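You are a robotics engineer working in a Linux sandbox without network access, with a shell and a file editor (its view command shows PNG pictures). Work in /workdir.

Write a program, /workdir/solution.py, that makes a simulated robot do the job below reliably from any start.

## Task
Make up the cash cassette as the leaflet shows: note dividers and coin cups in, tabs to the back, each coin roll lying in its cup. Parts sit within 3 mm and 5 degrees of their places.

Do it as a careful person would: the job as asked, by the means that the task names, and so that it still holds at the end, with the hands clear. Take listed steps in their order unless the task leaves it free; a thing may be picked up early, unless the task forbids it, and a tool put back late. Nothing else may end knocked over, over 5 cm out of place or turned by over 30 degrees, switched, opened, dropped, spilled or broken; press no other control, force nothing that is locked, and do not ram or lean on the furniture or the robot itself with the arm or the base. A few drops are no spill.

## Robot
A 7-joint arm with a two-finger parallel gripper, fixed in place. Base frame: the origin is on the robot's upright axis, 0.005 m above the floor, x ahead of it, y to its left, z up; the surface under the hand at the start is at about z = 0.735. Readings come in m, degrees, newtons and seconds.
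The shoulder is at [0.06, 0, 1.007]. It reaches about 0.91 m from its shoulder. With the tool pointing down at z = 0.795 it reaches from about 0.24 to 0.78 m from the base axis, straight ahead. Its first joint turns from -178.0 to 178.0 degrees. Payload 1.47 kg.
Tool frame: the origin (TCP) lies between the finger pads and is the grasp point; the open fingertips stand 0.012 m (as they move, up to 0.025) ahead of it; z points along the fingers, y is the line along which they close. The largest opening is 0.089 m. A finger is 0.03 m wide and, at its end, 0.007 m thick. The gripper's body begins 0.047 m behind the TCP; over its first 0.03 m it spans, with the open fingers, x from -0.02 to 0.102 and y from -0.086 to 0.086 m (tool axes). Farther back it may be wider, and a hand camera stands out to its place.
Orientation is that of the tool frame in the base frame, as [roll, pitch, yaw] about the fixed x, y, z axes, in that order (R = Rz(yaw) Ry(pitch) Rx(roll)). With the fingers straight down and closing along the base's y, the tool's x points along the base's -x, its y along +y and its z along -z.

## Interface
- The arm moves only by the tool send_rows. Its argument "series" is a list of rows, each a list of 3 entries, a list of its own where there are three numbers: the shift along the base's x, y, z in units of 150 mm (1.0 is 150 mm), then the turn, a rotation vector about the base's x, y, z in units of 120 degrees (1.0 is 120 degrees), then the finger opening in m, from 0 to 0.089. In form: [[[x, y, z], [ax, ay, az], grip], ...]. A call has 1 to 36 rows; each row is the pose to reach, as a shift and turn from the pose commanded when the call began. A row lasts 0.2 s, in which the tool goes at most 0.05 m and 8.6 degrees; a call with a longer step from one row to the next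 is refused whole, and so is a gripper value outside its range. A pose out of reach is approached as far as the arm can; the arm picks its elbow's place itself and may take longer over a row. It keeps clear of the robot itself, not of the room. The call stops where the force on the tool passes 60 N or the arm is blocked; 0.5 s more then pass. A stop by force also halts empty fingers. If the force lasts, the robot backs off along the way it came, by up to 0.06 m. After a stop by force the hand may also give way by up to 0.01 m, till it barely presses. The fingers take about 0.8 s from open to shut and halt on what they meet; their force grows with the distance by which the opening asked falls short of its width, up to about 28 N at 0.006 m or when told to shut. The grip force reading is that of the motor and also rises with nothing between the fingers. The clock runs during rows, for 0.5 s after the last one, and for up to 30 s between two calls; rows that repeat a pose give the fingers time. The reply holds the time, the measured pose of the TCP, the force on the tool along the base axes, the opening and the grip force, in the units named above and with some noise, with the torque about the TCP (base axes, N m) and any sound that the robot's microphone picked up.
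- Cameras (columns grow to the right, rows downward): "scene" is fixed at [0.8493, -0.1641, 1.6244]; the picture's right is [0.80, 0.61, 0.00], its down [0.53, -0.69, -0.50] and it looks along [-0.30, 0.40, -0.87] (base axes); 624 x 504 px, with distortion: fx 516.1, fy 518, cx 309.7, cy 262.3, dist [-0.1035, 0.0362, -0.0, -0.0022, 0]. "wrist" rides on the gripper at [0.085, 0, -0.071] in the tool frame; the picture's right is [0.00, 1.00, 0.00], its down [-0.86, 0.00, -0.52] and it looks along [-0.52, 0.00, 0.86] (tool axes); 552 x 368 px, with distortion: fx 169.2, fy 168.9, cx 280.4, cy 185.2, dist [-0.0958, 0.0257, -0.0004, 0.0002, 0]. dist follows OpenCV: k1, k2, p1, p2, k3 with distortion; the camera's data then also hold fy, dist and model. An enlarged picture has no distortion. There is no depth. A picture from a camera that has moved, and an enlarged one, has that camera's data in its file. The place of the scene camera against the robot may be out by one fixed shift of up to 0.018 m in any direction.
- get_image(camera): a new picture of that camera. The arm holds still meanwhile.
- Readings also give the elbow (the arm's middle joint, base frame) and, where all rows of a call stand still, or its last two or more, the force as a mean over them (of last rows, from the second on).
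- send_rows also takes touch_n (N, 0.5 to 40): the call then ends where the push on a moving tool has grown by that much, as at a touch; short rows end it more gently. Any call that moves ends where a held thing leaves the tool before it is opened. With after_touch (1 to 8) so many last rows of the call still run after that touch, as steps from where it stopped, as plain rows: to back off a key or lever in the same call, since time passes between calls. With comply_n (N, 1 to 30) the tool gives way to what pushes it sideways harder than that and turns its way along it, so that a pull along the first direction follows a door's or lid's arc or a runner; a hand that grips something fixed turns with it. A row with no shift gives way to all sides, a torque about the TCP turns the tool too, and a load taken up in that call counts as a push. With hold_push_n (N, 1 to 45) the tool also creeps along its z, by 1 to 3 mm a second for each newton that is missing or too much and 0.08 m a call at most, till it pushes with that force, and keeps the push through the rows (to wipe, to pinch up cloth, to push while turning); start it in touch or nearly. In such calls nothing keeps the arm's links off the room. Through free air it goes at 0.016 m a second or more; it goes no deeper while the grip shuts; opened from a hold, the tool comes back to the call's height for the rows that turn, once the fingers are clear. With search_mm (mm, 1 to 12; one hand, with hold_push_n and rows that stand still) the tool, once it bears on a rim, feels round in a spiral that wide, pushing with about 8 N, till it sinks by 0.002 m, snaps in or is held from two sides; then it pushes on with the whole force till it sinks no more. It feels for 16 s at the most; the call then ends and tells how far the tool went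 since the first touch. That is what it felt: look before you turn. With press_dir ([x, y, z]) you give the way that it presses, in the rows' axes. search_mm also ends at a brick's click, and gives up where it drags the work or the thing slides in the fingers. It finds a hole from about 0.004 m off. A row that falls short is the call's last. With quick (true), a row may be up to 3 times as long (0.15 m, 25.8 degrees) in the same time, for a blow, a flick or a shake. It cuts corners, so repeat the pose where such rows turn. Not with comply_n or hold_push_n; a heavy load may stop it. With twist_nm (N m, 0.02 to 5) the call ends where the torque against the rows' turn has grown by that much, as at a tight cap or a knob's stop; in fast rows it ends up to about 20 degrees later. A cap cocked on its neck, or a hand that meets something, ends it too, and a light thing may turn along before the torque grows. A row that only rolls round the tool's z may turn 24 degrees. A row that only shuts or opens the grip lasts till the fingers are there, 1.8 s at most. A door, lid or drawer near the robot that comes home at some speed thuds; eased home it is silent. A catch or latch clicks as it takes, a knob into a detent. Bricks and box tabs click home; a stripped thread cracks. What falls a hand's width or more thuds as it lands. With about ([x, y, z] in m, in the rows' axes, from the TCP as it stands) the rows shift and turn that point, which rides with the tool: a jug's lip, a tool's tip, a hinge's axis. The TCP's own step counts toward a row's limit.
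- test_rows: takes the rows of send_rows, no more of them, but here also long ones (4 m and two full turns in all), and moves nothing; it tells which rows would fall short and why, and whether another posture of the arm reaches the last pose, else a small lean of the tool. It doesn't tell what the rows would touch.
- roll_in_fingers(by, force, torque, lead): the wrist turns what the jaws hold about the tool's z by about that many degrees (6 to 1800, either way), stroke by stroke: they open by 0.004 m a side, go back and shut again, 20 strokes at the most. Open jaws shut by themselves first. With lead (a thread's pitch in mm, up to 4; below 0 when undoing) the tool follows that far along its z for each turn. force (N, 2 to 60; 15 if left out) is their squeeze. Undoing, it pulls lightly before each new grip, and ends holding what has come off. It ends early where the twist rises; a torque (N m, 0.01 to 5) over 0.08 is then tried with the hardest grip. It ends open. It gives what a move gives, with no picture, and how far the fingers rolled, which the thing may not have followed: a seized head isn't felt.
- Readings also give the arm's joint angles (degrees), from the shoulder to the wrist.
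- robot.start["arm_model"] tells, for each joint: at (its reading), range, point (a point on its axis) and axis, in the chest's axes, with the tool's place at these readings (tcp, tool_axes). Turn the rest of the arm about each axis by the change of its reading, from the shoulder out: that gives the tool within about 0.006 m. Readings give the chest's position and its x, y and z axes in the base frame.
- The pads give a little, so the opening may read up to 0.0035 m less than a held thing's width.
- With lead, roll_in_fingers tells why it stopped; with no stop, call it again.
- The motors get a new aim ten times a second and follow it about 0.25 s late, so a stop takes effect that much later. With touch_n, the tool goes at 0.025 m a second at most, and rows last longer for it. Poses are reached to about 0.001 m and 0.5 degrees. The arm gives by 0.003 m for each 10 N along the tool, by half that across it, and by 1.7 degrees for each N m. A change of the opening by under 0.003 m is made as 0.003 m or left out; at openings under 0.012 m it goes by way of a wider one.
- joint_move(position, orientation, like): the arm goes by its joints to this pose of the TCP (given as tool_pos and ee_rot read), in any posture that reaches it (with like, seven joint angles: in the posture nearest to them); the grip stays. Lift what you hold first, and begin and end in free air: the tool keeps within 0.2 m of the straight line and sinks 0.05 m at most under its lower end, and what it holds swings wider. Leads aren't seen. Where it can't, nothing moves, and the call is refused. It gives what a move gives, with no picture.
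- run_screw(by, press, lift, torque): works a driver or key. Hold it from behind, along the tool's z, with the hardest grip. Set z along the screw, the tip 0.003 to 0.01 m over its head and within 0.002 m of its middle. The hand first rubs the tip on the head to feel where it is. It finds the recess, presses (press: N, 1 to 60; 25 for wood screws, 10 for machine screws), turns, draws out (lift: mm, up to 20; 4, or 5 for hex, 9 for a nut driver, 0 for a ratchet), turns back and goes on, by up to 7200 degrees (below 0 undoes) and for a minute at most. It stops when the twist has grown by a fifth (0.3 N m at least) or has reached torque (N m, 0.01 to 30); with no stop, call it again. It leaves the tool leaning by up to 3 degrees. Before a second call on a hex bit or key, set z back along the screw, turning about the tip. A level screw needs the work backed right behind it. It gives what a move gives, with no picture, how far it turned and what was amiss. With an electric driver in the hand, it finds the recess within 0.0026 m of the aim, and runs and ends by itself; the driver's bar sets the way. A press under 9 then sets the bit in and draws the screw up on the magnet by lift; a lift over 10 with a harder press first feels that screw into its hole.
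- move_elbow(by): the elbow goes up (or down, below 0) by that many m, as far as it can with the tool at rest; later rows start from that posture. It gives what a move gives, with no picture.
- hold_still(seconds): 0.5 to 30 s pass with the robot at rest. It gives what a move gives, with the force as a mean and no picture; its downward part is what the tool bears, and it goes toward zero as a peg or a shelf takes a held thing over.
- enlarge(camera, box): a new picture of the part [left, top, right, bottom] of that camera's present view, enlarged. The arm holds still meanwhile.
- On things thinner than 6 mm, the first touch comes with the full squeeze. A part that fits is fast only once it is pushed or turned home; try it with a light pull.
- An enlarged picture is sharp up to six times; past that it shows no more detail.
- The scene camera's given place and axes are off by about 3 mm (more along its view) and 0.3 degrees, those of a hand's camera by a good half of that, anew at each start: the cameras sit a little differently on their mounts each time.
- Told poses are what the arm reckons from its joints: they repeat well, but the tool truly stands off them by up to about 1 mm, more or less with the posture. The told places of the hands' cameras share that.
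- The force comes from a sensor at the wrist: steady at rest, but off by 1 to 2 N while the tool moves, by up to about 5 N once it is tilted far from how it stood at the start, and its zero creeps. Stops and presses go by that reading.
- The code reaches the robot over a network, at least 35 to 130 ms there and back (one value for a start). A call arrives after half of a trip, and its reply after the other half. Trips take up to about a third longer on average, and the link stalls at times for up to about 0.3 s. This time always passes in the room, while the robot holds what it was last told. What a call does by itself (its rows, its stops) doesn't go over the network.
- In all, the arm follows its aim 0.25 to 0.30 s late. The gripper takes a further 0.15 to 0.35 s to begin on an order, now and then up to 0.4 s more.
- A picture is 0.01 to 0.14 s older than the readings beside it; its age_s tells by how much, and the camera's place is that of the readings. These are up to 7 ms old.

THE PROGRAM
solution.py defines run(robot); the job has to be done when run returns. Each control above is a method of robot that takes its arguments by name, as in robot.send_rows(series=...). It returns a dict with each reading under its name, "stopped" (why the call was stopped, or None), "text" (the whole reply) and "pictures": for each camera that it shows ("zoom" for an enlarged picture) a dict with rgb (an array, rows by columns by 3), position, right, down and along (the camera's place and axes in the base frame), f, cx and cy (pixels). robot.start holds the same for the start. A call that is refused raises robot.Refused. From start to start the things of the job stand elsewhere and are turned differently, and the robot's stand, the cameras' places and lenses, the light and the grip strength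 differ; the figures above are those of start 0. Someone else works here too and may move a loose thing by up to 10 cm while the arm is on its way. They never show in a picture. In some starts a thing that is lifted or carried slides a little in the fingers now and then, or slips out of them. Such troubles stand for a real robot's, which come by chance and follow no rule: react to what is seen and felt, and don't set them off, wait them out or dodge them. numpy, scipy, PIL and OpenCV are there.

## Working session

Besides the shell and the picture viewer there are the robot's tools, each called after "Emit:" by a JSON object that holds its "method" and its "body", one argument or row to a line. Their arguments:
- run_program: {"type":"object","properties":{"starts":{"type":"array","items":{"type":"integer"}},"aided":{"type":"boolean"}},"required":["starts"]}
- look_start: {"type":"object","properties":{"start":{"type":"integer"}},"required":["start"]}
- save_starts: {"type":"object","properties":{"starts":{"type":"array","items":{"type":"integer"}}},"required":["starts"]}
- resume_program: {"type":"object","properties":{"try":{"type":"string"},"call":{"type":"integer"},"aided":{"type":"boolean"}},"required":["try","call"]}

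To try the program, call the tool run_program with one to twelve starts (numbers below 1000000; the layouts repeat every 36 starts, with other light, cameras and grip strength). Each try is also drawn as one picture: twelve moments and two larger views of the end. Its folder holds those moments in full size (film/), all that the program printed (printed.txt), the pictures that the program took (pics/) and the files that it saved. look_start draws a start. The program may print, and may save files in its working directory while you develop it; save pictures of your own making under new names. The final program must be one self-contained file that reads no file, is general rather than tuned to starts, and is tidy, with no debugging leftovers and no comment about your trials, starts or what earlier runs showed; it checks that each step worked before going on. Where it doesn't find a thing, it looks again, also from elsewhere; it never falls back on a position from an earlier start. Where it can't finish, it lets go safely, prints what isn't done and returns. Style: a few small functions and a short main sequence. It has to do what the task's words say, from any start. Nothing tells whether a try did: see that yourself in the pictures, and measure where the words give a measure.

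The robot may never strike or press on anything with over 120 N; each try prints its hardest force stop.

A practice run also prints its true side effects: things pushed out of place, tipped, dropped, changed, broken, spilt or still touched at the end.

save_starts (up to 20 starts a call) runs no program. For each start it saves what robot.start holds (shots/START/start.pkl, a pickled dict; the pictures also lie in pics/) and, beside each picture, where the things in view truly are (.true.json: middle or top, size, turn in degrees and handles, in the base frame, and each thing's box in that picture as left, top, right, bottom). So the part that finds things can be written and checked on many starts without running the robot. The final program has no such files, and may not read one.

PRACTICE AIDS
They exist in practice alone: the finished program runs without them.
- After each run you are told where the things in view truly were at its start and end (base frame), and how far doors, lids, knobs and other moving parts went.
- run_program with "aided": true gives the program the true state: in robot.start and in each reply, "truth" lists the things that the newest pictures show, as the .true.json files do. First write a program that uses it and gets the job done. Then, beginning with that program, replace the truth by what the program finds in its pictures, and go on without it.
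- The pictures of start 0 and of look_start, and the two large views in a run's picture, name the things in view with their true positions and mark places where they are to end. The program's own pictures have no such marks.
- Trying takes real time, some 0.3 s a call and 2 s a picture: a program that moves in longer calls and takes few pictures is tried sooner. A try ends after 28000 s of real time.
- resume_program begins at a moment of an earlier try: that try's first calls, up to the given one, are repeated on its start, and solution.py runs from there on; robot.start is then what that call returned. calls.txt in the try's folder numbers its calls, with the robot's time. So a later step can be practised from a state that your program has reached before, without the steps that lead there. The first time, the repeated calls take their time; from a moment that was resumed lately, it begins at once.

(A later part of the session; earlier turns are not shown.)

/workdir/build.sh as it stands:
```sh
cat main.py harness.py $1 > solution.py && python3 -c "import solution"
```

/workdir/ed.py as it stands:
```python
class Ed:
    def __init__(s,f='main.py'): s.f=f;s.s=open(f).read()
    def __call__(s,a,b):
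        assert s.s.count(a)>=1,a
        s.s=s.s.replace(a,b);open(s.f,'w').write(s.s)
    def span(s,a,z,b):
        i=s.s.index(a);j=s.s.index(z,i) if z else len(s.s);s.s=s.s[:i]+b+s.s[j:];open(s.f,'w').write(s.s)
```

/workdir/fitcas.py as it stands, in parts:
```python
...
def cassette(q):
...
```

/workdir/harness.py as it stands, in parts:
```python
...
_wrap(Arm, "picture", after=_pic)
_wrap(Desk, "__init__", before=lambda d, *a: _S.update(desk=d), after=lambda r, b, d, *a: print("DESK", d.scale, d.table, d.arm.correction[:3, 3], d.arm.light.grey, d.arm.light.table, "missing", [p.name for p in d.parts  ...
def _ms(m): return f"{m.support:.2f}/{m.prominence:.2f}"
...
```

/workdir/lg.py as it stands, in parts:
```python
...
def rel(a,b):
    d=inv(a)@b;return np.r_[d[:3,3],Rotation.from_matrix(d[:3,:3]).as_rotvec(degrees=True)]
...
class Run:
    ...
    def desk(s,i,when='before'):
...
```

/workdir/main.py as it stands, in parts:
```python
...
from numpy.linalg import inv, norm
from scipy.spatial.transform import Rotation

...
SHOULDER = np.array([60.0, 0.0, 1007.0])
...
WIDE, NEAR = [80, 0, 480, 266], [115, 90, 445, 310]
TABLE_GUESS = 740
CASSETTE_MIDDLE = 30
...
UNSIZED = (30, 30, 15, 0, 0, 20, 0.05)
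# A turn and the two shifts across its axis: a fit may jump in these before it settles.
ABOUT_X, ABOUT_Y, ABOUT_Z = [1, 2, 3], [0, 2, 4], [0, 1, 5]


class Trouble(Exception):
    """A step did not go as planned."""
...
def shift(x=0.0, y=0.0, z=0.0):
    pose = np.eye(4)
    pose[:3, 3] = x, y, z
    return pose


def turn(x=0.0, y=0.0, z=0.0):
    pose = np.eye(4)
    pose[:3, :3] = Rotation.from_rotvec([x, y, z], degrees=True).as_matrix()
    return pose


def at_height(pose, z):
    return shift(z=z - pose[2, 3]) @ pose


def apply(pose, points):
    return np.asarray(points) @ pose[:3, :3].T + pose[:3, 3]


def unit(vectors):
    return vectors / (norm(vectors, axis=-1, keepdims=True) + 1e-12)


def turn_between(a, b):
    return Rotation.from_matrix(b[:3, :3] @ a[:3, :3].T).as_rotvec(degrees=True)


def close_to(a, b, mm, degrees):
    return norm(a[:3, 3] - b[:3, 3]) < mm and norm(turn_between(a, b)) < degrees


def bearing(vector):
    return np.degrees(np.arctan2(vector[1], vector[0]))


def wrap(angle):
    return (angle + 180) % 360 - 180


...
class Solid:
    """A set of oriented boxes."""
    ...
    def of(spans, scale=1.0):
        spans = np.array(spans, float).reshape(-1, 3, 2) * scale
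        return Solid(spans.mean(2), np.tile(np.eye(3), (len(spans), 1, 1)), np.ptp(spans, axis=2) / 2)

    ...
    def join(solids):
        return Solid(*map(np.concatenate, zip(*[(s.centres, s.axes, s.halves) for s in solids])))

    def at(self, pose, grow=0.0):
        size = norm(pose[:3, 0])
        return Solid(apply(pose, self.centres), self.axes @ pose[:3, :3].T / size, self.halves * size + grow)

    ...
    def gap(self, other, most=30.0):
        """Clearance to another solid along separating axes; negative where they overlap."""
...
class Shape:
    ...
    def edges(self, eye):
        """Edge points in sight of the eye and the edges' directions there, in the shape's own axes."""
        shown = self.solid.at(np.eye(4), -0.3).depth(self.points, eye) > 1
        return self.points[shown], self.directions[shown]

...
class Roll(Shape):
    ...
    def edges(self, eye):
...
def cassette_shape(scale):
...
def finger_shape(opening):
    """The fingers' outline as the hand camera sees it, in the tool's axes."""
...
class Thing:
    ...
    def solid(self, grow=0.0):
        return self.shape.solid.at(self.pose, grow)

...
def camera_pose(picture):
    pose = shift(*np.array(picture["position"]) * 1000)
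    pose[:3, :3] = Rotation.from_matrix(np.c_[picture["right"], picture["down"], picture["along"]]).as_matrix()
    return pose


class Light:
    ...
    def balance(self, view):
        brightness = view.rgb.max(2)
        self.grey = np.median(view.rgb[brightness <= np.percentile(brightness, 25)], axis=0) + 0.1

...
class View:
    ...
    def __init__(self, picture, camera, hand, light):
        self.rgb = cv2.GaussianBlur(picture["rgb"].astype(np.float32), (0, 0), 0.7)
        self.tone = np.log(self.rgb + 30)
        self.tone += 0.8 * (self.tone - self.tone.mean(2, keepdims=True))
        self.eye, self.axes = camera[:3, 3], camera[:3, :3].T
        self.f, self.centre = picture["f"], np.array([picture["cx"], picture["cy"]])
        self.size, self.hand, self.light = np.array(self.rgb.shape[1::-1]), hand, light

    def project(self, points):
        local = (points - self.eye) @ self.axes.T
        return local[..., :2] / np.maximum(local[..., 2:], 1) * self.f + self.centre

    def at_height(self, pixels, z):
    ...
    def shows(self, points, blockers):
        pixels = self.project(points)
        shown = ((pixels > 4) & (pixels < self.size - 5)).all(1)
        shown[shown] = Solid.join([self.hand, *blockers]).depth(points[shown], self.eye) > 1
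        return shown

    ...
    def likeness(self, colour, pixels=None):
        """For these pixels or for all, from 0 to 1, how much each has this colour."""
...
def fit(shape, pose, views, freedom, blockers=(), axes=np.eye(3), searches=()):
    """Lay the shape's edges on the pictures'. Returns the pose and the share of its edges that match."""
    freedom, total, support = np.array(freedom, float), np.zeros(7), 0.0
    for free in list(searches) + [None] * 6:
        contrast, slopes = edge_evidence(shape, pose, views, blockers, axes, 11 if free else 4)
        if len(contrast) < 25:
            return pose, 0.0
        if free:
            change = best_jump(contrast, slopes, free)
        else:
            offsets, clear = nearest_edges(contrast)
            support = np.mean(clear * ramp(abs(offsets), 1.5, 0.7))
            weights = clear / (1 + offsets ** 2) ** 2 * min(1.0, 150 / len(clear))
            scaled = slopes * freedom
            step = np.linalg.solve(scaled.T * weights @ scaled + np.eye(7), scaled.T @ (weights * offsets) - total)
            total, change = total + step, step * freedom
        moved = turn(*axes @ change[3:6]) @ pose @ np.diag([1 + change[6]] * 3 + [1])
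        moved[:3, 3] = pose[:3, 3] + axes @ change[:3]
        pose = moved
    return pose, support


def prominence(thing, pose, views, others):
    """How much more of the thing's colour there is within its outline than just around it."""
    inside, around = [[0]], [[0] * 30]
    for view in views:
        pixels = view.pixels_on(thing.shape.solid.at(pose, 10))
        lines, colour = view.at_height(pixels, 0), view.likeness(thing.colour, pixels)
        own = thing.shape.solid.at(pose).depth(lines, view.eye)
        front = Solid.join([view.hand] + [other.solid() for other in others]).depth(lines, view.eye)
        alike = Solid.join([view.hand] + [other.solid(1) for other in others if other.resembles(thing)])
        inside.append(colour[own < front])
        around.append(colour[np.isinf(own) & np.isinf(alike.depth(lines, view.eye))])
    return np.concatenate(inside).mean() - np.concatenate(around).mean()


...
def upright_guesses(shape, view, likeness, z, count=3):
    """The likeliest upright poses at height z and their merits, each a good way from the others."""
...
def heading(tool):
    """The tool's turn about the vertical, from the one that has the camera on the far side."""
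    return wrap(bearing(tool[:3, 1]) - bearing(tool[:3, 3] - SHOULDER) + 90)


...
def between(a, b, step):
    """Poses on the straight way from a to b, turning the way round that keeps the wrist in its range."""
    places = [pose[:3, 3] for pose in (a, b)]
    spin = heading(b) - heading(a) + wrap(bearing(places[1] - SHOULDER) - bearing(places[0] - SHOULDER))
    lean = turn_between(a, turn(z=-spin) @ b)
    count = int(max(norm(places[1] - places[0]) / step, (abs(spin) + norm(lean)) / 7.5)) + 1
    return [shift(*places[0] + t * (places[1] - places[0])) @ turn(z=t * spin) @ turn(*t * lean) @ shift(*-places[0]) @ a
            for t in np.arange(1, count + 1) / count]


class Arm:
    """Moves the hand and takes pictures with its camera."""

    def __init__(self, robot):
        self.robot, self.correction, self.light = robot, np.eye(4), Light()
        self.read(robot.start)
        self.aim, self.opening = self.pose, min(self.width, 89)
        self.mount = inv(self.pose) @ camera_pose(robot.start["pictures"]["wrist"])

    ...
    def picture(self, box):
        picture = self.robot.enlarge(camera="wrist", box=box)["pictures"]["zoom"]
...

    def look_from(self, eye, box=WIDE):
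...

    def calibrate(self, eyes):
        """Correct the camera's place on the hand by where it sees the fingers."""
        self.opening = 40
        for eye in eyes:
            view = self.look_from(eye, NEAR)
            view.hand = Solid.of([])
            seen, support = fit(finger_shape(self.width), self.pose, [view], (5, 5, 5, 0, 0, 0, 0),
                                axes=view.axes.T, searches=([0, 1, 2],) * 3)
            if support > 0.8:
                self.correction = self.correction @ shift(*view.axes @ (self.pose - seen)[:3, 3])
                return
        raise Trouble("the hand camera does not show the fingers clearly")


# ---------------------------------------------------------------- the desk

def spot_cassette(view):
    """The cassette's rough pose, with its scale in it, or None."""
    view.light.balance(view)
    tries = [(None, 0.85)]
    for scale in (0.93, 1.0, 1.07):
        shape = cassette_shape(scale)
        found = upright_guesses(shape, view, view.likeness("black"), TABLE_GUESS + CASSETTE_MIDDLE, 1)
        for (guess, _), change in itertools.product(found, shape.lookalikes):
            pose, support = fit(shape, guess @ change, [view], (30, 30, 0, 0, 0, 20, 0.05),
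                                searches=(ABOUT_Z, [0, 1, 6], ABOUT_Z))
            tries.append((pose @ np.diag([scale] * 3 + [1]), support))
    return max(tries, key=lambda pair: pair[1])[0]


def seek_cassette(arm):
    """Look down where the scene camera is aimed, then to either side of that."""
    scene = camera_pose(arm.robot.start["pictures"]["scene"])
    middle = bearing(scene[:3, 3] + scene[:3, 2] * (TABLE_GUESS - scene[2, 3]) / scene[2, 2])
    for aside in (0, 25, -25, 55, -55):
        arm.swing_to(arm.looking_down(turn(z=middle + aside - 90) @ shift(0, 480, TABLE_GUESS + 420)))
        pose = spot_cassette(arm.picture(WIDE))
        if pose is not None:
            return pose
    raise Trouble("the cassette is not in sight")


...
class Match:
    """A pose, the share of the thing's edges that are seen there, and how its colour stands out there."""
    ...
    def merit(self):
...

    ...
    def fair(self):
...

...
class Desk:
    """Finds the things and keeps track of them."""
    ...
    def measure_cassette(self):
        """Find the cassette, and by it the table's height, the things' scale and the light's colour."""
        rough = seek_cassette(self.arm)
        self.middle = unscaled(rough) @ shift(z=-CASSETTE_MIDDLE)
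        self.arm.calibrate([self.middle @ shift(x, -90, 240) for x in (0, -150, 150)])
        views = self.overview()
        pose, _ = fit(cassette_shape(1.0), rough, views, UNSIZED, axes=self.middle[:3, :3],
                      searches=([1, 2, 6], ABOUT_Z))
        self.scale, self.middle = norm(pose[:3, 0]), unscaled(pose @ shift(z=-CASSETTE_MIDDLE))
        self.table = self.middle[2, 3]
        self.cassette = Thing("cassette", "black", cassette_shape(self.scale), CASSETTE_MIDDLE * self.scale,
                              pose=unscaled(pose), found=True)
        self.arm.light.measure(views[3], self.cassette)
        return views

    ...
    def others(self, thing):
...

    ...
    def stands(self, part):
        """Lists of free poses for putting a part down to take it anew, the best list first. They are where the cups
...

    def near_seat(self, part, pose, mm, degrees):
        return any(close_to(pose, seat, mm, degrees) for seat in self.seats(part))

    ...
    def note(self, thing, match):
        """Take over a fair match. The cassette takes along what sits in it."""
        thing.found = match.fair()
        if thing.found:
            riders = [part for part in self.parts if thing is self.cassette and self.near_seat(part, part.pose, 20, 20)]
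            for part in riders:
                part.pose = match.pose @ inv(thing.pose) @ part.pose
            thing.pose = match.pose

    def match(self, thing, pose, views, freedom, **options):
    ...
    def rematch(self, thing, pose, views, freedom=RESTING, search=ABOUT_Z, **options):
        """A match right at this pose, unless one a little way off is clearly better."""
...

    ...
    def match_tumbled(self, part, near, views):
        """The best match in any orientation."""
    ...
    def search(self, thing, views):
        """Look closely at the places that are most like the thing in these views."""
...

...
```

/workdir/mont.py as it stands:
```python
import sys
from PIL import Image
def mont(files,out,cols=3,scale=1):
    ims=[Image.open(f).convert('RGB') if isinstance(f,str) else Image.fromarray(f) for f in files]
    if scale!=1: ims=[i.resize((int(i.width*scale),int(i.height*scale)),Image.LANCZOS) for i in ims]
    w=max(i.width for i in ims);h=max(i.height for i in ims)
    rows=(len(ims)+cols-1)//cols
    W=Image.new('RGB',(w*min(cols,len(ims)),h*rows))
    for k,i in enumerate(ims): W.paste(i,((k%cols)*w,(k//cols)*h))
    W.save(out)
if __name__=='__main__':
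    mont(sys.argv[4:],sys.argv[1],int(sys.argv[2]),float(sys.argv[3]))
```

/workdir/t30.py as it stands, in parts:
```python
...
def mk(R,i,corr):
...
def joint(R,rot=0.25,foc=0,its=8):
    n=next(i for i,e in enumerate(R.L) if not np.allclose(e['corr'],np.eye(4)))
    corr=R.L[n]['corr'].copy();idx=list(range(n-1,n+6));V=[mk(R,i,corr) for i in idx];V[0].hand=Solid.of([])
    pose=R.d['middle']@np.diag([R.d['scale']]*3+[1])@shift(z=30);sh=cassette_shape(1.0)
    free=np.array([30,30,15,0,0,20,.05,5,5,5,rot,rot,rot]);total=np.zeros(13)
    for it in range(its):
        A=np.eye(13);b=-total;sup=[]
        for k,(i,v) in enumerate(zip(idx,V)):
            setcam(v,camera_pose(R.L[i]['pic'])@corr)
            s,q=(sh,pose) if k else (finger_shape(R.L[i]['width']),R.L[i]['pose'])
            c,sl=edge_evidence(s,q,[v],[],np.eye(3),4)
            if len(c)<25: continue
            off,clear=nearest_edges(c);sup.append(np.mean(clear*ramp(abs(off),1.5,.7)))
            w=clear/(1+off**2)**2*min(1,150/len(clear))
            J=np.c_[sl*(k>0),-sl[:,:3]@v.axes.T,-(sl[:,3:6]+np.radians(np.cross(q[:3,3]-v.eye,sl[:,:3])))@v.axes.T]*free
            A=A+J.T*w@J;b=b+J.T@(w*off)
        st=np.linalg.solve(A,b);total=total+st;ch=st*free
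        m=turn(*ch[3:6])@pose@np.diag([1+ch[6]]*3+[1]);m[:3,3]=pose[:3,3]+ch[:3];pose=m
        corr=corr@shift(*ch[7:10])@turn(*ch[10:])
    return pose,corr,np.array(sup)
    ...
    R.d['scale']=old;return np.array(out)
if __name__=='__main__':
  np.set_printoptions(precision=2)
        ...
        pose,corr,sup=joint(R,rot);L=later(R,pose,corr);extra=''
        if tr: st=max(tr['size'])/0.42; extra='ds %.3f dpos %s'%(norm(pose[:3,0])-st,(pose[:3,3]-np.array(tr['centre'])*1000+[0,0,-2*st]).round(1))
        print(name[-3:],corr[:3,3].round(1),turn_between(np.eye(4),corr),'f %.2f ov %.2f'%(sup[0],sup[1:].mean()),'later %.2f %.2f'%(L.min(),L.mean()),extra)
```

```bash
cd /workdir && sed -n '/^class Shape/,/^class Roll/p' main.py; cat > t32.py <<'E'
from t30 import *
from scipy.optimize import least_squares
def reconcile(shape, pose, views, pivot):
    def model(values):
        return (pose @ shift(*values[:3]) @ turn(z=values[3]) @ np.diag([1 + values[4]] * 3 + [1]),
                shift(*pivot) @ turn(*values[5:]) @ shift(*-pivot))
    def misfit(values):
        place, twist = model(values)
        errors = [200 * (unit(apply(inv(camera @ twist) @ place, points)) - rays) for camera, points, rays in sights]
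        return np.concatenate([values / (20, 20, 20, 5, 0.05, 0.2, 0.2, 0.2), *errors], axis=None)
    sights = [];info=[]
    for view in views:
        seen, support = fit(shape, pose, [view], (20, 20, 10, 1, 1, 5, 0), searches=(ABOUT_Z, [0, 1, 2]), axes=view.axes.T)
        points = shape.edges(apply(inv(seen), view.eye))[0][::25]
        points = points[view.shows(apply(seen, points), [])]
        cam=np.eye(4);cam[:3,:3]=view.axes.T;cam[:3,3]=view.eye
        info.append('%d'%(support*100)+'*'*(len(points)<=10))
        if support > 0.8 and len(points) > 10:
            sights.append((cam, points, unit(apply(inv(cam) @ seen, points))))
    return *model(least_squares(misfit, np.zeros(8), loss="soft_l1", x_scale="jac").x),info
if __name__=='__main__':
  np.set_printoptions(precision=2)
  for name in sys.argv[1:]:
    R=Run(name[5:]);tr=next((x for e in R.L for x in e['truth'] or [] if 'cassette' in x['name']),None)
    n=next(i for i,e in enumerate(R.L) if not np.allclose(e['corr'],np.eye(4)));corr=R.L[n]['corr'];idx=range(n,n+6)
    V=[mk(R,i,corr) for i in idx];sh=cassette_shape(1.0);p0=R.d['middle']@np.diag([R.d['scale']]*3+[1])@shift(z=30)
    pivot=(inv(camera_pose(R.L[n]['pic'])@corr)@R.L[n]['pose']@shift(8,0,8))[:3,3]
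    t=time.time();pose,tw,info=reconcile(sh,p0,V,pivot);t=time.time()-t
    s0=fit(sh,p0,V,UNSIZED)[1];p2,s1=fit(sh,pose,[mk(R,i,corr@tw) for i in idx],UNSIZED);extra=''
    if tr: st=max(tr['size'])/0.42; extra='ds %.3f dpos %s'%(norm(p2[:3,0])-st,(p2[:3,3]-np.array(tr['centre'])*1000+[0,0,-2*st]).round(1))
    print(name[-3:],' '.join(info),turn_between(np.eye(4),tw),'%.2f>%.2f'%(s0,s1),'dS %.3f dz %.1f'%(norm(p2[:3,0])-R.d['scale'],p2[2,3]-p0[2,3]),extra)
E
export OMP_NUM_THREADS=1; python3 t32.py runs/026* runs/025*7[24] runs/025*120 runs/021*1[01][0-9] > /tmp/a & python3 t32.py runs/023* > /tmp/b; wait; cat /tmp/a /tmp/b
```

```text
class Shape:
    """Boxes for contact and hiding, points on edges for measuring, the body's half size for finding,
    and the changes of pose after which it looks much the same."""

    def __init__(self, boxes, edges, half, scale, spacing=2.5, middle=0, lookalikes=()):
        self.solid, self.half = Solid.of(boxes, scale).at(shift(z=-middle * scale)), np.array(half) * scale
        self.lookalikes, samples = [np.eye(4), *lookalikes], []
        for a, b in (np.reshape(edges, (-1, 2, 3)) - [0, 0, middle]) * scale:
            count = max(1, int(norm(b - a) / spacing))
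            samples += [(a + (b - a) * (k + 0.5) / count, unit(b - a)) for k in range(count)]
        self.points, self.directions = np.reshape(samples, (-1, 2, 3)).transpose(1, 0, 2)

    def edges(self, eye):
        """Edge points in sight of the eye and the edges' directions there, in the shape's own axes."""
        shown = self.solid.at(np.eye(4), -0.3).depth(self.points, eye) > 1
        return self.points[shown], self.directions[shown]

    def plus(self, other, pose):
        """This shape with another one fixed to it."""
        both = copy.copy(self)
        both.solid = Solid.join([self.solid, other.solid.at(pose)])
        both.points = np.vstack([self.points, apply(pose, other.points[::2])])
        both.directions = np.vstack([self.directions, other.directions[::2] @ pose[:3, :3].T])
        return both

    def tidy(self, pose):
        return pose


class Roll(Shape):
125 92 94 96 98 98 93 [-0.04 -0.02  0.08] 0.92>0.94 dS -0.000 dz -0.2 ds 0.001 dpos [ 0.8 -0.2 -2.2]
t71 94 97 97 97 97 94 [ 0.05  0.23 -0.12] 0.82>0.95 dS -0.001 dz -0.1 ds -0.002 dpos [-0.3  0.  -0.5]
t73 95 97 96 97 98 94 [ 0.06  0.05 -0.17] 0.87>0.94 dS -0.000 dz 0.2 ds 0.000 dpos [-0.1  1.2 -0.4]
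t75 87 93 94 96 97 91 [-0.14  0.05 -0.08] 0.89>0.93 dS 0.000 dz -0.4 ds -0.000 dpos [ 1.4  1.6 -1.5]
t76 89 86 89 93 95 90 [-0.07 -0.02  0.01] 0.90>0.90 dS 0.000 dz -0.4 ds -0.002 dpos [ 1.7  1.3 -1.2]
t77 82* 85* 95 95 97 94 [-0.13  0.05 -0.24] 0.72>0.90 dS -0.008 dz 2.9 ds -0.001 dpos [ 1.6 -1.1  2.6]
t78 92 97 96 97 98 91 [ 0.23  0.08 -0.02] 0.90>0.94 dS -0.001 dz 0.8 ds -0.000 dpos [ 0.7 -0.9 -0.8]
t72 92 95 96 97 98 95 [ 0.04 -0.06  0.14] 0.91>0.95 dS -0.001 dz 0.0 ds 0.002 dpos [ 1.3  0.3 -0.8]
t74 92 96 96 98 98 94 [ 0.08 -0.06  0.12] 0.90>0.94 dS -0.001 dz 0.2 ds 0.001 dpos [-0.7  0.7 -1.2]
120 93 94 96 98 98 95 [0.13 0.04 0.05] 0.93>0.94 dS -0.000 dz 0.4 ds -0.000 dpos [ 1.3  0.5 -0. ]
108 91 95 93 94 97 93 [ 0.05 -0.02 -0.04] 0.92>0.92 dS -0.000 dz 0.2 
109 94 96* 96 98 99 93 [-0.15  0.03 -0.22] 0.77>0.94 dS 0.008 dz -2.4 
110 88 89 96 98 98 94 [ 0.06 -0.07 -0.11] 0.91>0.93 dS -0.000 dz 0.2 
111 93 96 95 98 99 93 [ 0.08 -0.01 -0.03] 0.94>0.94 dS -0.000 dz 0.3 
112 93 94 97 96 98 94 [-0.01 -0.07  0.14] 0.90>0.95 dS -0.000 dz -0.0 
113 90* 95* 97 98 98 95 [-0.   -0.12  0.16] 0.86>0.95 dS -0.000 dz 0.1 
114 92 92 96 96 97 92 [ 0.02 -0.11 -0.04] 0.90>0.92 dS -0.001 dz 0.2 
115 89 91 95 96 96 93 [-0.12 -0.02 -0.22] 0.85>0.92 dS -0.000 dz -0.2 
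116 93 93 96 98 98 95 [0.08 0.03 0.  ] 0.93>0.93 dS -0.000 dz 0.3 
117 91 94 96 98 98 94 [ 0.18 -0.17 -0.01] 0.89>0.93 dS -0.002 dz 0.6 
118 90 95 93 95 97 92 [-0.04 -0.04  0.19] 0.84>0.93 dS -0.001 dz -0.1 
119 84 90 90 95 96 89 [-0.16 -0.06  0.05] 0.86>0.87 dS 0.001 dz -0.6 
120 93 94 97 98 98 95 [0.11 0.03 0.04] 0.94>0.94 dS -0.001 dz 0.4 
121 86 88 96 96 97 95 [-0.14  0.02  0.06] 0.92>0.93 dS 0.000 dz -0.5 
122 90 94 95 96 98 94 [ 0.07 -0.03 -0.06] 0.93>0.93 dS -0.000 dz 0.3 
123 92 95 95 97 96 93 [ 0.03 -0.17 -0.08] 0.89>0.92 dS -0.001 dz 0.3 
124 93 95 96 98 97 95 [ 0.05 -0.26 -0.06] 0.87>0.93 dS -0.001 dz 0.1 
125 92 94 96 98 98 94 [-0.05 -0.01  0.06] 0.92>0.94 dS 0.000 dz -0.2 
126 92 88 94 93 97 95 [-0.05  0.08  0.07] 0.93>0.93 dS 0.001 dz -0.3 
134 93 95 93 97 98 93 [ 0.08 -0.18  0.16] 0.83>0.92 dS -0.001 dz 0.1 
135 91 84 97 96 97 92 [-0.03 -0.1   0.1 ] 0.90>0.93 dS -0.000 dz -0.1 
145 93 97 96 98 98 94 [-0.    0.09  0.05] 0.94>0.94 dS 0.000 dz -0.0 
```

```bash
cd /workdir && cat > t33.py <<'E'
from t30 import *
np.set_printoptions(precision=1)
for name in sys.argv[1:]:
    R=Run(name);out=[]
    near=[i for i,e in enumerate(R.L) if abs(e['pic']['f']-R.L[1]['pic']['f'])<1 and (i==1 or e.get('match') and e['before'][e['match'][0]][1])]
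    near=[1]+[i for i in near if R.L[i]['width']>25][1:5]+[2,3,7]
    for i in near:
        v=mk(R,i,np.eye(4));v.hand=Solid.of([]);e=R.L[i]
        seen,s=fit(finger_shape(e['width']),e['pose'],[v],(5,5,5,0,0,0,0),axes=v.axes.T,searches=([0,1,2],)*3)
        out.append('%.1f%s%d'%(e['width'],v.axes@(e['pose']-seen)[:3,3],s*100))
    print(name[-3:],*out)
E
python3 t33.py 026_start77 026_start125 026_start73 026_start78 026_start76; grep -h "PLAN\|short" runs/026_start77/printed.txt | grep -B1 short | cut -c1-170 | head -12
```

```text
t77 39.6[0.1 0.7 1.3]95 40.8[0.  0.3 2. ]92 37.7[0.1 0.7 1.9]97 37.7[0.1 0.6 1.5]97 37.7[0.1 0.6 1.8]97 88.8[-0.1  0.6  2.6]72 88.8[ 0.1 -0.   2.2]74 88.8[0.  0.2 2.2]75
125 39.9[-0.1  0.9  0.4]98 43.2[-0.1  0.9  0.7]98 36.0[-0.1  1.   0.7]97 39.9[-0.1  0.9  1.1]99 41.1[-0.1  0.9  0.8]99 88.7[-0.1  0.4  0.9]83 88.7[-0.1  0.4  0.7]84 88.7[-0.1  0.4  0.8]86
t73 40.0[0.8 2.2 3.4]99 43.2[0.8 2.2 3. ]97 36.5[0.8 2.3 3.3]97 34.9[0.8 2.2 2.4]98 34.9[0.8 2.3 2.9]94 89.0[0.8 2.  3.3]91 89.0[0.8 1.7 3.3]89 89.0[0.8 1.9 3.3]91
t78 39.9[-0.6  0.   0.1]98 39.6[-0.6  0.   0.3]98 38.1[-0.5  0.1  0.2]96 38.7[-0.5  0.1  0.7]98 36.9[-0.6  0.  -0.2]98 88.8[-0.5 -0.4  0.7]85 88.8[-0.5 -0.5  0.7]84 88.8[-0.6 -0.4  0.5]87
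t76 88.8[1.2 0.7 0.3]72 88.8[1.1 0.6 0.3]72 39.6[1.2 0.8 0.7]87 88.8[1.4 1.4 0.1]68
  PLAN note divider 1 at [-93.   52.6  41.9] up [0.01, -0.02, 1.0] to [-94.9  53.9  38.4] up [0 0 1] tilt [31. 30.] tcp [ 0.   4.8 32.5] z [-0.0, -0.5, -0.87] w 3.7 open 
note divider 1: short 4.2
--
  PLAN note divider 2 at [ 2.7 53.2 37.6] up [0.01, 0.01, -1.0] to [ 22.1 -32.4  47.4] up [ 0 -1  0] tilt [45. 45.] tcp [  0.   -9.3 -31.9] z [-0.0, 0.71, 0.71] w 3.7 ope
note divider 2: short 4.4
  PLAN note divider 2 at [ 27.5 -34.3  52. ] up [-0.01, -1.0, -0.02] to [ 1.6 54.6 38.5] up [0 0 1] tilt [46. 45.] tcp [-0.  -9.3 31.7] z [0.0, 0.71, -0.71] w 3.7 open 19
note divider 2: short 46.0
note divider 2: short 23.6
--
  PLAN note divider 3 at [98.1 52.8 42.2] up [0.01, 0.0, 1.0] to [96.2 54.8 38.7] up [0 0 1] tilt [30. 30.] tcp [ 0.   4.8 32.5] z [-0.0, -0.5, -0.87] w 3.7 open 19.7 dro
note divider 3: short 2.5
--
```

```bash
cd /workdir && cat > /tmp/e.py <<'E'
from ed import Ed
rep=Ed('main.py')
rep('from scipy.spatial','from scipy.optimize import least_squares\nfrom scipy.spatial')
rep('''        self.eye, self.axes = camera[:3, 3], camera[:3, :3].T
        self.f, self.centre = picture["f"], np.array([picture["cx"], picture["cy"]])
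        self.size, self.hand, self.light = np.array(self.rgb.shape[1::-1]), hand, light
''','''        self.f, self.centre = picture["f"], np.array([picture["cx"], picture["cy"]])
        self.size, self.hand, self.light = np.array(self.rgb.shape[1::-1]), hand, light
        self.set_camera(camera)

    def set_camera(self, camera):
        self.camera, self.eye, self.axes = camera, camera[:3, 3], camera[:3, :3].T
''')
rep('''def prominence(thing, pose, views, others):''','''def reconcile(shape, pose, views, pivot):
    """The level pose, with a scale in it, and the camera's turn about the pivot on which all the views agree."""
    def model(values):
        return (pose @ shift(*values[:3]) @ turn(z=values[3]) @ resize(1 + values[4]),
                shift(*pivot) @ turn(*values[5:]) @ shift(*-pivot))

    def misfit(values):
        place, twist = model(values)
        errors = [200 * (unit(apply(inv(camera @ twist) @ place, points)) - rays) for camera, points, rays in sights]
        return np.concatenate([values / (20, 20, 20, 5, 0.05, 0.2, 0.2, 0.2), *errors], axis=None)

    sights = []
    for view in views:
        seen, support = fit(shape, pose, [view], (20, 20, 10, 1, 1, 5, 0), axes=view.axes.T, searches=(ABOUT_Z, SHIFTS))
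        points = shape.edges(apply(inv(seen), view.eye))[0][::25]
        points = points[view.shows(apply(seen, points), [])]
        if support > 0.8 and len(points) > 10:
            sights.append((view.camera, points, unit(apply(inv(view.camera) @ seen, points))))
    return model(least_squares(misfit, np.zeros(8), loss="soft_l1", x_scale="jac").x)


def prominence(thing, pose, views, others):''')
rep('''def at_height(pose, z):''','''def resize(factor):
    return np.diag([factor, factor, factor, 1])


def at_height(pose, z):''')
rep('np.diag([1 + change[6]] * 3 + [1])','resize(1 + change[6])')
rep('np.diag([scale] * 3 + [1])','resize(scale)')
rep('searches=([0, 1, 2],) * 3','searches=[SHIFTS] * 3')
rep('''# A turn and the two shifts across its axis: a fit may jump in these before it settles.
ABOUT_X, ABOUT_Y, ABOUT_Z = [1, 2, 3], [0, 2, 4], [0, 1, 5]
''','''# A turn and the two shifts across its axis, or all three shifts: a fit may jump in these before it settles.
ABOUT_X, ABOUT_Y, ABOUT_Z, SHIFTS = [1, 2, 3], [0, 2, 4], [0, 1, 5], [0, 1, 2]
''')
rep('''        """Find the cassette, and by it the table's height, the things' scale and the light's colour."""
        rough = seek_cassette(self.arm)
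''','''        """Find the cassette, and by it the camera's turn, the table's height, the scale and the light's colour."""
        rough, shape = seek_cassette(self.arm), cassette_shape(1.0)
''')
rep('''        pose, _ = fit(cassette_shape(1.0), rough, views, UNSIZED, axes=self.middle[:3, :3],
                      searches=([1, 2, 6], ABOUT_Z))
''','''        pose, _ = fit(shape, rough, views, UNSIZED, axes=self.middle[:3, :3], searches=([1, 2, 6], ABOUT_Z))
        pose, twist = reconcile(shape, pose, views, pivot=apply(inv(self.arm.mount), (8, 0, 8)))
        self.arm.correction = self.arm.correction @ twist
        for view in views:
            view.set_camera(view.camera @ twist)
''')
rep=Ed('harness.py')
rep('d.arm.correction[:3, 3],','d.arm.correction[:3, 3], np.round(turn_between(np.eye(4), d.arm.correction), 2).tolist(),')
E
PYTHONPATH=. python3 /tmp/e.py; sed -n '/^def shift/,/^class Shape/p' main.py
cat > t34.py <<'E'
from lg import *
# margins of the start-up thresholds
for name in sys.argv[1:]:
    R=Run(name[5:]);n=next(i for i,e in enumerate(R.L) if not np.allclose(e['corr'],np.eye(4)))
    if n>2: print(name,n,[round(R.L[i]['width']) for i in range(n)])
E
python3 t34.py runs/02[01356]*
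```

```text
def shift(x=0.0, y=0.0, z=0.0):
    pose = np.eye(4)
    pose[:3, 3] = x, y, z
    return pose


def turn(x=0.0, y=0.0, z=0.0):
    pose = np.eye(4)
    pose[:3, :3] = Rotation.from_rotvec([x, y, z], degrees=True).as_matrix()
    return pose


def resize(factor):
    return np.diag([factor, factor, factor, 1])


def at_height(pose, z):
    return shift(z=z - pose[2, 3]) @ pose


def apply(pose, points):
    return np.asarray(points) @ pose[:3, :3].T + pose[:3, 3]


def unit(vectors):
    return vectors / (norm(vectors, axis=-1, keepdims=True) + 1e-12)


def turn_between(a, b):
    return Rotation.from_matrix(b[:3, :3] @ a[:3, :3].T).as_rotvec(degrees=True)


def close_to(a, b, mm, degrees):
    return norm(a[:3, 3] - b[:3, 3]) < mm and norm(turn_between(a, b)) < degrees


def bearing(vector):
    return np.degrees(np.arctan2(vector[1], vector[0]))


def wrap(angle):
    return (angle + 180) % 360 - 180


def grid(*axes):
    return np.array(list(itertools.product(*axes)), float)


class Solid:
    """A set of oriented boxes."""

    def __init__(self, centres, axes, halves):
        self.centres, self.axes, self.halves = centres, axes, halves

    @staticmethod
    def of(spans, scale=1.0):
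        spans = np.array(spans, float).reshape(-1, 3, 2) * scale
        return Solid(spans.mean(2), np.tile(np.eye(3), (len(spans), 1, 1)), np.ptp(spans, axis=2) / 2)

    @staticmethod
    def join(solids):
        return Solid(*map(np.concatenate, zip(*[(s.centres, s.axes, s.halves) for s in solids])))

    def at(self, pose, grow=0.0):
        size = norm(pose[:3, 0])
        return Solid(apply(pose, self.centres), self.axes @ pose[:3, :3].T / size, self.halves * size + grow)

    def corners(self):
        return (self.centres[:, None] + grid(*[(-1, 1)] * 3) * self.halves[:, None] @ self.axes).reshape(-1, 3)

    def depth(self, points, eye):
        """Where the sight line to each point first meets a box: 0 is at the eye, 1 at the point."""
        away = self.centres - eye
        p, k = np.nonzero((away ** 2).sum(1) - (unit(points - eye) @ away.T) ** 2 < (self.halves ** 2).sum(1))
        middles = np.einsum("kij,kj->ki", self.axes, away)[k]
        rays = np.einsum("kij,kj->ki", self.axes[k], points[p] - eye) + 1e-9
        a, b = (middles - self.halves[k]) / rays, (middles + self.halves[k]) / rays
        enter, leave = np.minimum(a, b).max(1), np.maximum(a, b).min(1)
        met, first = (enter < leave) & (enter > 0), np.full(len(points), np.inf)
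        np.minimum.at(first, p[met], enter[met])
        return first

    def gap(self, other, most=30.0):
        """Clearance to another solid along separating axes; negative where they overlap."""
        apart = other.centres - self.centres[:, None]
        spans = [np.einsum("bi,bij->bj", s.halves, abs(s.axes)) for s in (self, other)]
        i, j = np.nonzero((abs(apart) - spans[0][:, None] - spans[1]).max(2) < most)
        a, b = self.axes[i], other.axes[j]
        axes = unit(np.concatenate([a, b, np.cross(a[:, :, None], b[:, None]).reshape(-1, 9, 3) + 1e-6], 1))
        gaps = (abs(axes @ apart[i, j, :, None]) - abs(axes @ a.transpose(0, 2, 1)) @ self.halves[i, :, None]
                - abs(axes @ b.transpose(0, 2, 1)) @ other.halves[j, :, None])
        return gaps.max(1).min(initial=most)


def least_lift(solids, obstacles, margin, heights):
    """The first of the heights at which all the solids clear the obstacles, or None."""
    moving = Solid.join(solids)
    return next((h for h in heights if moving.at(shift(z=h)).gap(obstacles, margin + 1) >= margin), None)


# ---------------------------------------------------------------- shapes

def chain(*points):
    return list(zip(points, points[1:]))


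def outline(x0, x1, y0, y1, z):
    return chain((x0, y0, z), (x1, y0, z), (x1, y1, z), (x0, y1, z), (x0, y0, z))


def uprights(xs, ys, z0, z1):
    return [((x, y, z0), (x, y, z1)) for x in xs for y in ys]


class Shape:
runs/025_start76 4 [89, 89, 89, 40]
runs/026_start76 4 [89, 89, 89, 40]
```

```bash
cd /workdir && cat > t34.py <<'E'
from lg import *
for name in sys.argv[1:]:
    R=Run(name[5:]);n=next(i for i,e in enumerate(R.L) if not np.allclose(e['corr'],np.eye(4)))
    c=next(e for e in R.L if e['before'])['before']['cassette'][0];out=[]
    for i in range(n-1):
        view=R.view(i);view.light.balance(view);good,bad=[0],[0]
        for scale in (0.93, 1.0, 1.07):
            shape = cassette_shape(scale)
            found = upright_guesses(shape, view, view.likeness("black"), TABLE_GUESS + CASSETTE_MIDDLE, 1)
            for (guess, _), change in itertools.product(found, shape.lookalikes):
                pose, support = fit(shape, guess @ change, [view], (30, 30, 0, 0, 0, 20, 0.05),searches=(ABOUT_Z, [0, 1, 6], ABOUT_Z))
                (good if close_to(at_height(pose,0),at_height(c,0),22,3) else bad).append(support)
        out.append('%d/%d'%(max(good)*100,max(bad)*100))
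    v=R.view(n-1);v.hand=Solid.of([]);e=R.L[n-1]
    s=fit(finger_shape(e['width']),e['pose'],[v],(5,5,5,0,0,0,0),axes=v.axes.T,searches=([0,1,2],)*3)[1]
    print(name[14:],'z%d'%R.d['table'],*out,'f%d'%(s*100),end=' | ')
E
export OMP_NUM_THREADS=1; python3 t34.py runs/02[01]* runs/025*7[24] > /tmp/a & python3 t34.py runs/023* runs/026*t7* > /tmp/b; wait; cat /tmp/a /tmp/b; python3 lg.py 026_start76 0,1,2,3 2 1 False
```

```text
100 z742 96/75 f92 | 101 z735 97/76 f97 | 102 z736 97/76 f98 | 103 z743 88/66 f91 | 104 z746 98/79 f98 | 105 z734 90/70 f86 | 106 z744 93/73 f91 | 107 z747 97/75 f98 | 108 z733 96/75 f93 | 109 z743 97/76 f99 | 110 z735 96/73 f97 | 111 z744 90/74 f97 | 112 z732 94/72 f99 | 113 z737 95/76 f97 | 114 z743 93/74 f97 | 115 z747 93/71 f95 | 116 z742 95/73 f97 | 117 z746 97/74 f98 | 72 z734 96/78 f99 | 74 z735 96/75 f99 | 118 z745 93/74 f94 | 119 z737 91/71 f92 | 120 z738 94/75 f99 | 121 z735 92/71 f96 | 122 z740 93/71 f95 | 123 z745 95/75 f97 | 124 z729 97/78 f99 | 125 z744 95/72 f97 | 126 z731 88/68 f98 | 134 z747 97/77 f98 | 135 z747 95/76 f97 | 145 z741 96/77 f99 | 71 z748 96/75 f99 | 73 z741 97/77 f99 | 75 z744 96/77 f93 | 76 z731 83/66 69/64 92/73 f87 | 77 z737 94/73 f95 | 78 z743 95/78 f98 | 
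```

View /workdir/v/a.png

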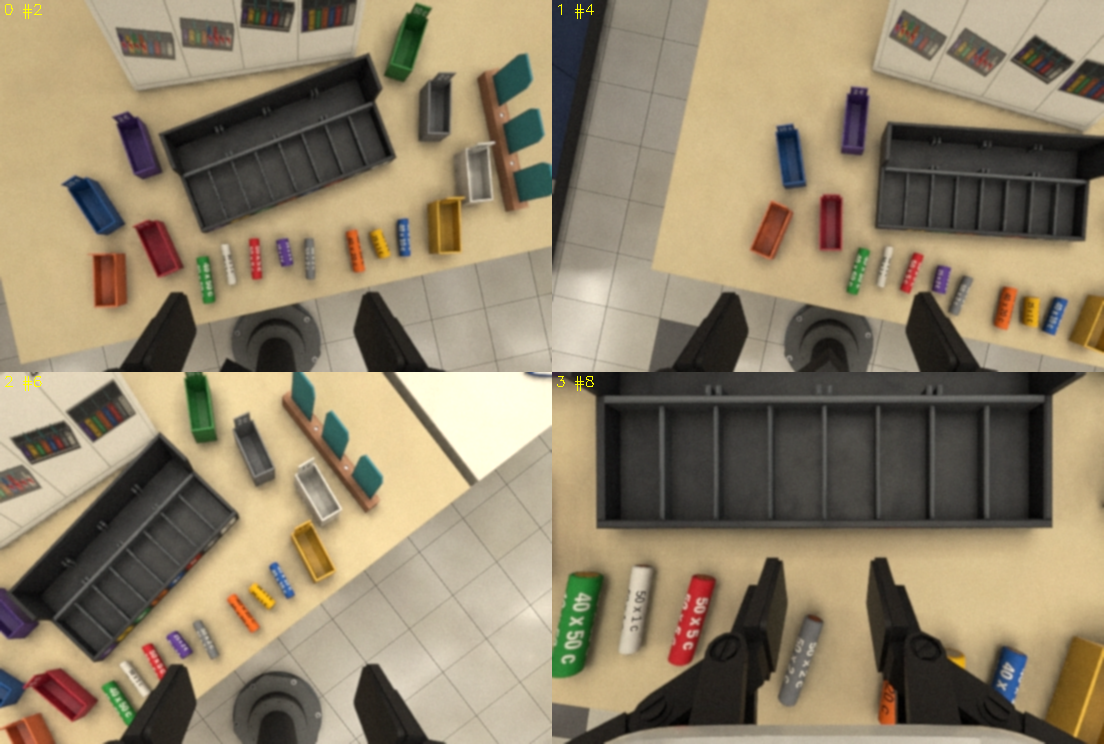

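```bash
cd /workdir && cat > /tmp/e.py <<'E'
from ed import Ed
rep=Ed('main.py')
rep.span('    def calibrate(self, eyes):','# ---------------------------------------------------------------- the desk','''    def calibrate(self, eyes):
        """Correct the camera's place on the hand by where it sees the fingers."""
        self.opening, clearest, offset = 40, 0.6, None
        for eye in eyes:
            view = self.look_from(eye, NEAR)
            view.hand = Solid.of([])
            seen, support = fit(finger_shape(self.width), self.pose, [view], (5, 5, 5, 0, 0, 0, 0),
                                axes=view.axes.T, searches=[SHIFTS] * 3)
            if support > clearest:
                clearest, offset = support, view.axes @ (self.pose - seen)[:3, 3]
            if support > 0.85:
                break
        if offset is None:
            raise Trouble("the hand camera does not show the fingers clearly")
        self.correction = shift(*offset)


''')
rep('''    """The cassette's rough pose, with its scale in it, or None."""''','''    """The best rough match for the cassette, whose pose has the scale in it."""''')
rep('''    tries = [(None, 0.85)]
''','''    best = Match(None)
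''')
rep('''            tries.append((pose @ resize(scale), support))
    return max(tries, key=lambda pair: pair[1])[0]
''','''            best = max(best, Match(pose @ resize(scale), support, 1.0))
    return best
''')
rep('''    for aside in (0, 25, -25, 55, -55):
''','''    best = Match(None)
    for aside in (0, 25, -25, 55, -55):
''')
rep('''        pose = spot_cassette(arm.picture(WIDE))
        if pose is not None:
            return pose
    raise Trouble("the cassette is not in sight")
''','''        best = max(best, spot_cassette(arm.picture(WIDE)))
        if best.support > 0.85:
            break
    if best.support < 0.7:
        raise Trouble("the cassette is not in sight")
    return best.pose
''')
E
PYTHONPATH=. python3 /tmp/e.py
cat > t35.py <<'E'
from lg import *
rng=np.random.default_rng(0);np.set_printoptions(precision=2)
for name in sys.argv[1:]:
    R=Run(name);out=[];good=[]
    idx=[i for i,e in enumerate(R.L) if e.get('match') and e['before'] and e['before']['cassette'][1] and not e['before'][e['match'][0]][1]]
    for i in idx[:22]:
        v=R.view(i);m=R.L[i]['match']
        for k in range(7):
            d=R.desk(i)
            if k==0: v.hand=Solid.join([v.hand,d.by[m[0]].shape.solid.at(m[2],.7)])
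            a=rng.uniform(0,6.28);r=rng.uniform(15,100)*(k>0)
            d.note(d.cassette,Match(d.cassette.pose@shift(r*np.cos(a),r*np.sin(a))@turn(z=rng.uniform(-20,20)*(k%2)),1,1))
            (out if k else good).append(d.rematch(d.cassette,d.cassette.pose,[v]).support)
    out=np.array(out);print(name,'true',np.percentile(good,[0,50]),'moved+turned',np.percentile(out[::2],[50,90,100]),'moved only',np.percentile(out[1::2],[50,75,90,100]))
E
export OMP_NUM_THREADS=1; python3 t35.py 026_start76 023_start119 > /tmp/a & python3 t35.py 026_start73 026_start125 > /tmp/b; wait; cat /tmp/a /tmp/b
python3 - <<'E'
import re,glob,numpy as np
big=0
for d in sorted(glob.glob('/workdir/runs/0[12]*/printed.txt')):
    for l in open(d):
        m=re.search(r'(?:note|track) cassette (\S+) \[(.*?)\]',l)
        if m and 'LOST' not in l and np.abs([float(x) for x in m[2].split()]).max()>6: print(d[14:-12],l.strip())
E
```

```text
026_start76 true [0.61 0.78] moved+turned [0.26 0.32 0.4 ] moved only [0.29 0.4  0.51 0.69]
023_start119 true [0.55 0.67] moved+turned [0.26 0.3  0.36] moved only [0.29 0.36 0.43 0.71]
026_start73 true [0.75 0.81] moved+turned [0.22 0.29 0.35] moved only [0.27 0.36 0.47 0.57]
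026_start125 true [0.68 0.77] moved+turned [0.25 0.32 0.71] moved only [0.27 0.36 0.44 0.78]
012_start56 note cassette 0.82/1.00 [ 0.9 -6.1  0.   0.   0.   0.1]
012_start56 note cassette 0.72/1.00 [ 0.1 -6.3  0.   0.   0.   0.2]  UNSURE
012_start56 note cassette 0.66/1.00 [ 0.6 -6.1  0.   0.  -0.   0.2]  UNSURE
012_start56 track cassette 0.81/1.00 [-0.7  6.9  0.1  0.  -0.  -0.1]
012_start56 track cassette 0.85/1.00 [-0.1  6.1  0.   0.   0.   0.2]
018_start50 track cassette 0.95/1.00 [-0.1 -6.6 -0.  -0.  -0.  -1.3]
018_start51 track cassette 0.64/1.00 [-16.2   2.6   0.    0.   -0.    2.9]
018_start51 track cassette 0.63/1.00 [20.3  3.2  0.   0.  -0.   2.4]
018_start51 track cassette 0.66/1.00 [-15.8   1.5   0.1   0.   -0.    2.1]
018_start55 track cassette 0.62/1.00 [-15.6   2.7  -0.   -0.   -0.    2.8]
018_start55 track cassette 0.65/1.00 [-20.4   0.7  -0.   -0.    0.    2.5]
018_start55 track cassette 0.56/1.00 [-19.2   2.8   0.    0.    0.    0.6]
018_start55 note cassette 0.92/1.00 [165.1   6.3   0.1  -0.   -0.    0.1]
018_start55 track cassette 0.92/1.00 [-21.7   0.2  -0.    0.   -0.   -1. ]
018_start55 note cassette 0.93/1.00 [  2.6 -23.7  -0.   -0.   -0.   -6.3]
018_start55 note cassette 0.92/1.00 [  4.5 -23.5  -0.   -0.   -0.   -6.4]
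018_start56 track cassette 0.63/1.00 [9.8 3.9 0.  0.  0.  2.8]
018_start56 track cassette 0.78/1.00 [20.1 -0.   0.   0.   0.   0. ]
018_start56 track cassette 0.67/1.00 [13.1  5.6 -0.   0.  -0.  -2.3]
020_start103 note cassette 0.83/1.00 [-21.5   1.6   0.1   0.    0.    0.9]
020_start103 note cassette 0.80/1.00 [-22.5   1.5   0.    0.    0.    1.1]
020_start103 track cassette 0.72/1.00 [-6.4  0.2  0.  -0.   0.   0.6]
020_start103 track cassette 0.70/1.00 [-10.3   0.9   0.   -0.    0.    0.8]
```

```bash
cd /workdir && cat > /tmp/e.py <<'E'
from ed import Ed
rep=Ed('main.py')
rep('''        """Take over a fair match. The cassette takes along what sits in it."""
        thing.found = match.fair()
''','''        """Take over a fair match, or a weaker one right where the thing was. The cassette takes along its parts."""
        thing.found = match.fair() or thing.found and match.merit() > 0.42 and close_to(match.pose, thing.pose, 2.5, 2)
''')
E
PYTHONPATH=. python3 /tmp/e.py; awk 'length>120{print FILENAME":"FNR": "$0}' main.py
```

```text
main.py:682:     return [shift(*places[0]) @ turn(*(Rotation.from_matrix(turns[0]) * flip).as_rotvec(degrees=True)) for flip in flips]
main.py:714:     return [shift(*places[0] + t * (places[1] - places[0])) @ turn(z=t * spin) @ turn(*t * lean) @ shift(*-places[0]) @ a
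main.py:948:             stances = [[shift(z=32 * s) @ side @ turn(x=tip) @ shift(z=3.5 * s) for side in sides[1:3] for tip in (90, -90)],
main.py:951:         return [[place @ stance for place in places for stance in alike if part.shape.solid.at(place @ stance).gap(loose) > 8]
main.py:1345:     """Look at the part and move it, till it is seen to sit in its place; a roll with some margin, if that can be had."""
```

```bash
cd /workdir && sed -n 664,684p main.py
```

```text
    points = np.vstack([np.roll(face, axis + 1, 1) for axis in range(3)]) * half
    values = sample(patch, view.project(places[:, None] + points @ turns.transpose(0, 2, 1)))
    areas = abs(np.einsum("nij,ni->nj", turns, unit(view.eye - places))) / half
    return (values.reshape(len(places), 3, -1).mean(2) * areas).sum(1)


def tumbled_guesses(shape, views, patches, near, table):
    """Poses near a place, any way up, in which the body covers the most of the patches."""
    random, count = np.random.default_rng(0), 3000
    places, turns = np.tile(near, (count, 1)), Rotation.random(count, 0).as_matrix()
    for spread in np.geomspace(1, 0.05, 12):
        turns = Rotation.from_rotvec(random.normal(0, 0.35 * spread, (count, 3))).as_matrix() @ turns
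        places = places + random.normal(0, 15 * spread, (count, 3))
        places[:, 2] = np.maximum(places[:, 2], table - 3 + abs(turns[:, 2]) @ shape.half)
        merit = sum(area_covered(shape.half, places, turns, *pair) for pair in zip(views, patches))
        best = np.argsort(-merit)[:count // 15].repeat(15)
        places, turns = places[best], turns[best]
    flips = [flip for flip in Rotation.create_group("O") if abs(abs(flip.apply(shape.half)) - shape.half).max() < 10]
    return [shift(*places[0]) @ turn(*(Rotation.from_matrix(turns[0]) * flip).as_rotvec(degrees=True)) for flip in flips]
```

```bash
cd /workdir && cat > /tmp/e.py <<'E'
from ed import Ed
rep=Ed('main.py')
rep('''    return [shift(*places[0]) @ turn(*(Rotation.from_matrix(turns[0]) * flip).as_rotvec(degrees=True)) for flip in flips]
''','''    pose = shift(*places[0])
    pose[:3, :3] = turns[0]
    return [pose @ turn(*flip.as_rotvec(degrees=True)) for flip in flips]
''')
rep.span('    places = [pose[:3, 3] for pose in (a, b)]','class Arm:','''    start, end = a[:3, 3], b[:3, 3]
    spin = heading(b) - heading(a) + wrap(bearing(end - SHOULDER) - bearing(start - SHOULDER))
    lean = turn_between(a, turn(z=-spin) @ b)
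    count = int(max(norm(end - start) / step, (abs(spin) + norm(lean)) / 7.5)) + 1
    return [shift(*start + t * (end - start)) @ turn(z=t * spin) @ turn(*t * lean) @ shift(*-start) @ a
            for t in np.arange(1, count + 1) / count]


''')
rep.span('            stances = [[shift(z=32 * s)','    def near_seat','''            on_edge = [side @ turn(x=tip) @ shift(z=3.5 * s) for side in sides[1:3] for tip in (90, -90)]
            flat = [side @ turn(y=tip) for side in sides for tip in (90, -90)]
            stances = [shift(z=32 * s) @ on_edge, shift(z=2 * s) @ flat]
        loose = Solid.join(self.fixed[:1] + [other.solid() for other in self.others(part) if other in self.parts])
        poses = [[place @ stance for place in places for stance in alike] for alike in stances]
        return [[pose for pose in alike if part.shape.solid.at(pose).gap(loose) > 8] for alike in poses]

''')
rep('''    """Look at the part and move it, till it is seen to sit in its place; a roll with some margin, if that can be had."""''','''    """Look at the part and move it, till it is seen to sit in its place; a roll with a margin, if possible."""''')
E
PYTHONPATH=. python3 /tmp/e.py; awk 'length>120{print FILENAME":"FNR": "$0}' main.py; cp main.py main_v8.py; sh build.sh; python3 - <<'E'
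from lg import *
import main_v7
R=Run('026_start75');d=R.desk(20)
for p in (d.dividers[1],d.cups[0]):
    a=d.stands(p);b=main_v7.Desk.stands(d,p);print([np.allclose(x,y) for x,y in zip(a,b)],[len(x) for x in a])
print(np.allclose(between(R.L[2]['pose'],R.L[5]['pose'],20),main_v7.between(R.L[2]['pose'],R.L[5]['pose'],20)))
print(d.match_tumbled(d.cups[0],d.cups[0].pose[:3,3],[R.view(4),R.view(5)]).support)
E
```

```text
[True, True] [12, 24]
[True] [0]
True
Traceback (most recent call last):
  File "<stdin>", line 7, in <module>
  File "/workdir/main.py", line 1032, in match_tumbled
    guesses = tumbled_guesses(part.shape, views, np.float32(patches), near[:3, 3], self.table)
                                                                      ~~~~^^^^^^^
IndexError: too many indices for array: array is 1-dimensional, but 2 were indexed
```

```bash
cd /workdir && python3 - <<'E'
from lg import *
R=Run('026_start75');d=R.desk(20)
m=d.match_tumbled(d.cups[0],d.cups[0].pose,[R.view(4),R.view(5)]);print(m.support,rel(d.cups[0].pose,m.pose))
E
```

```text
0.7376013407411903 [-0.2 -0.2 -0.   0.   0.6 -0. ]
```

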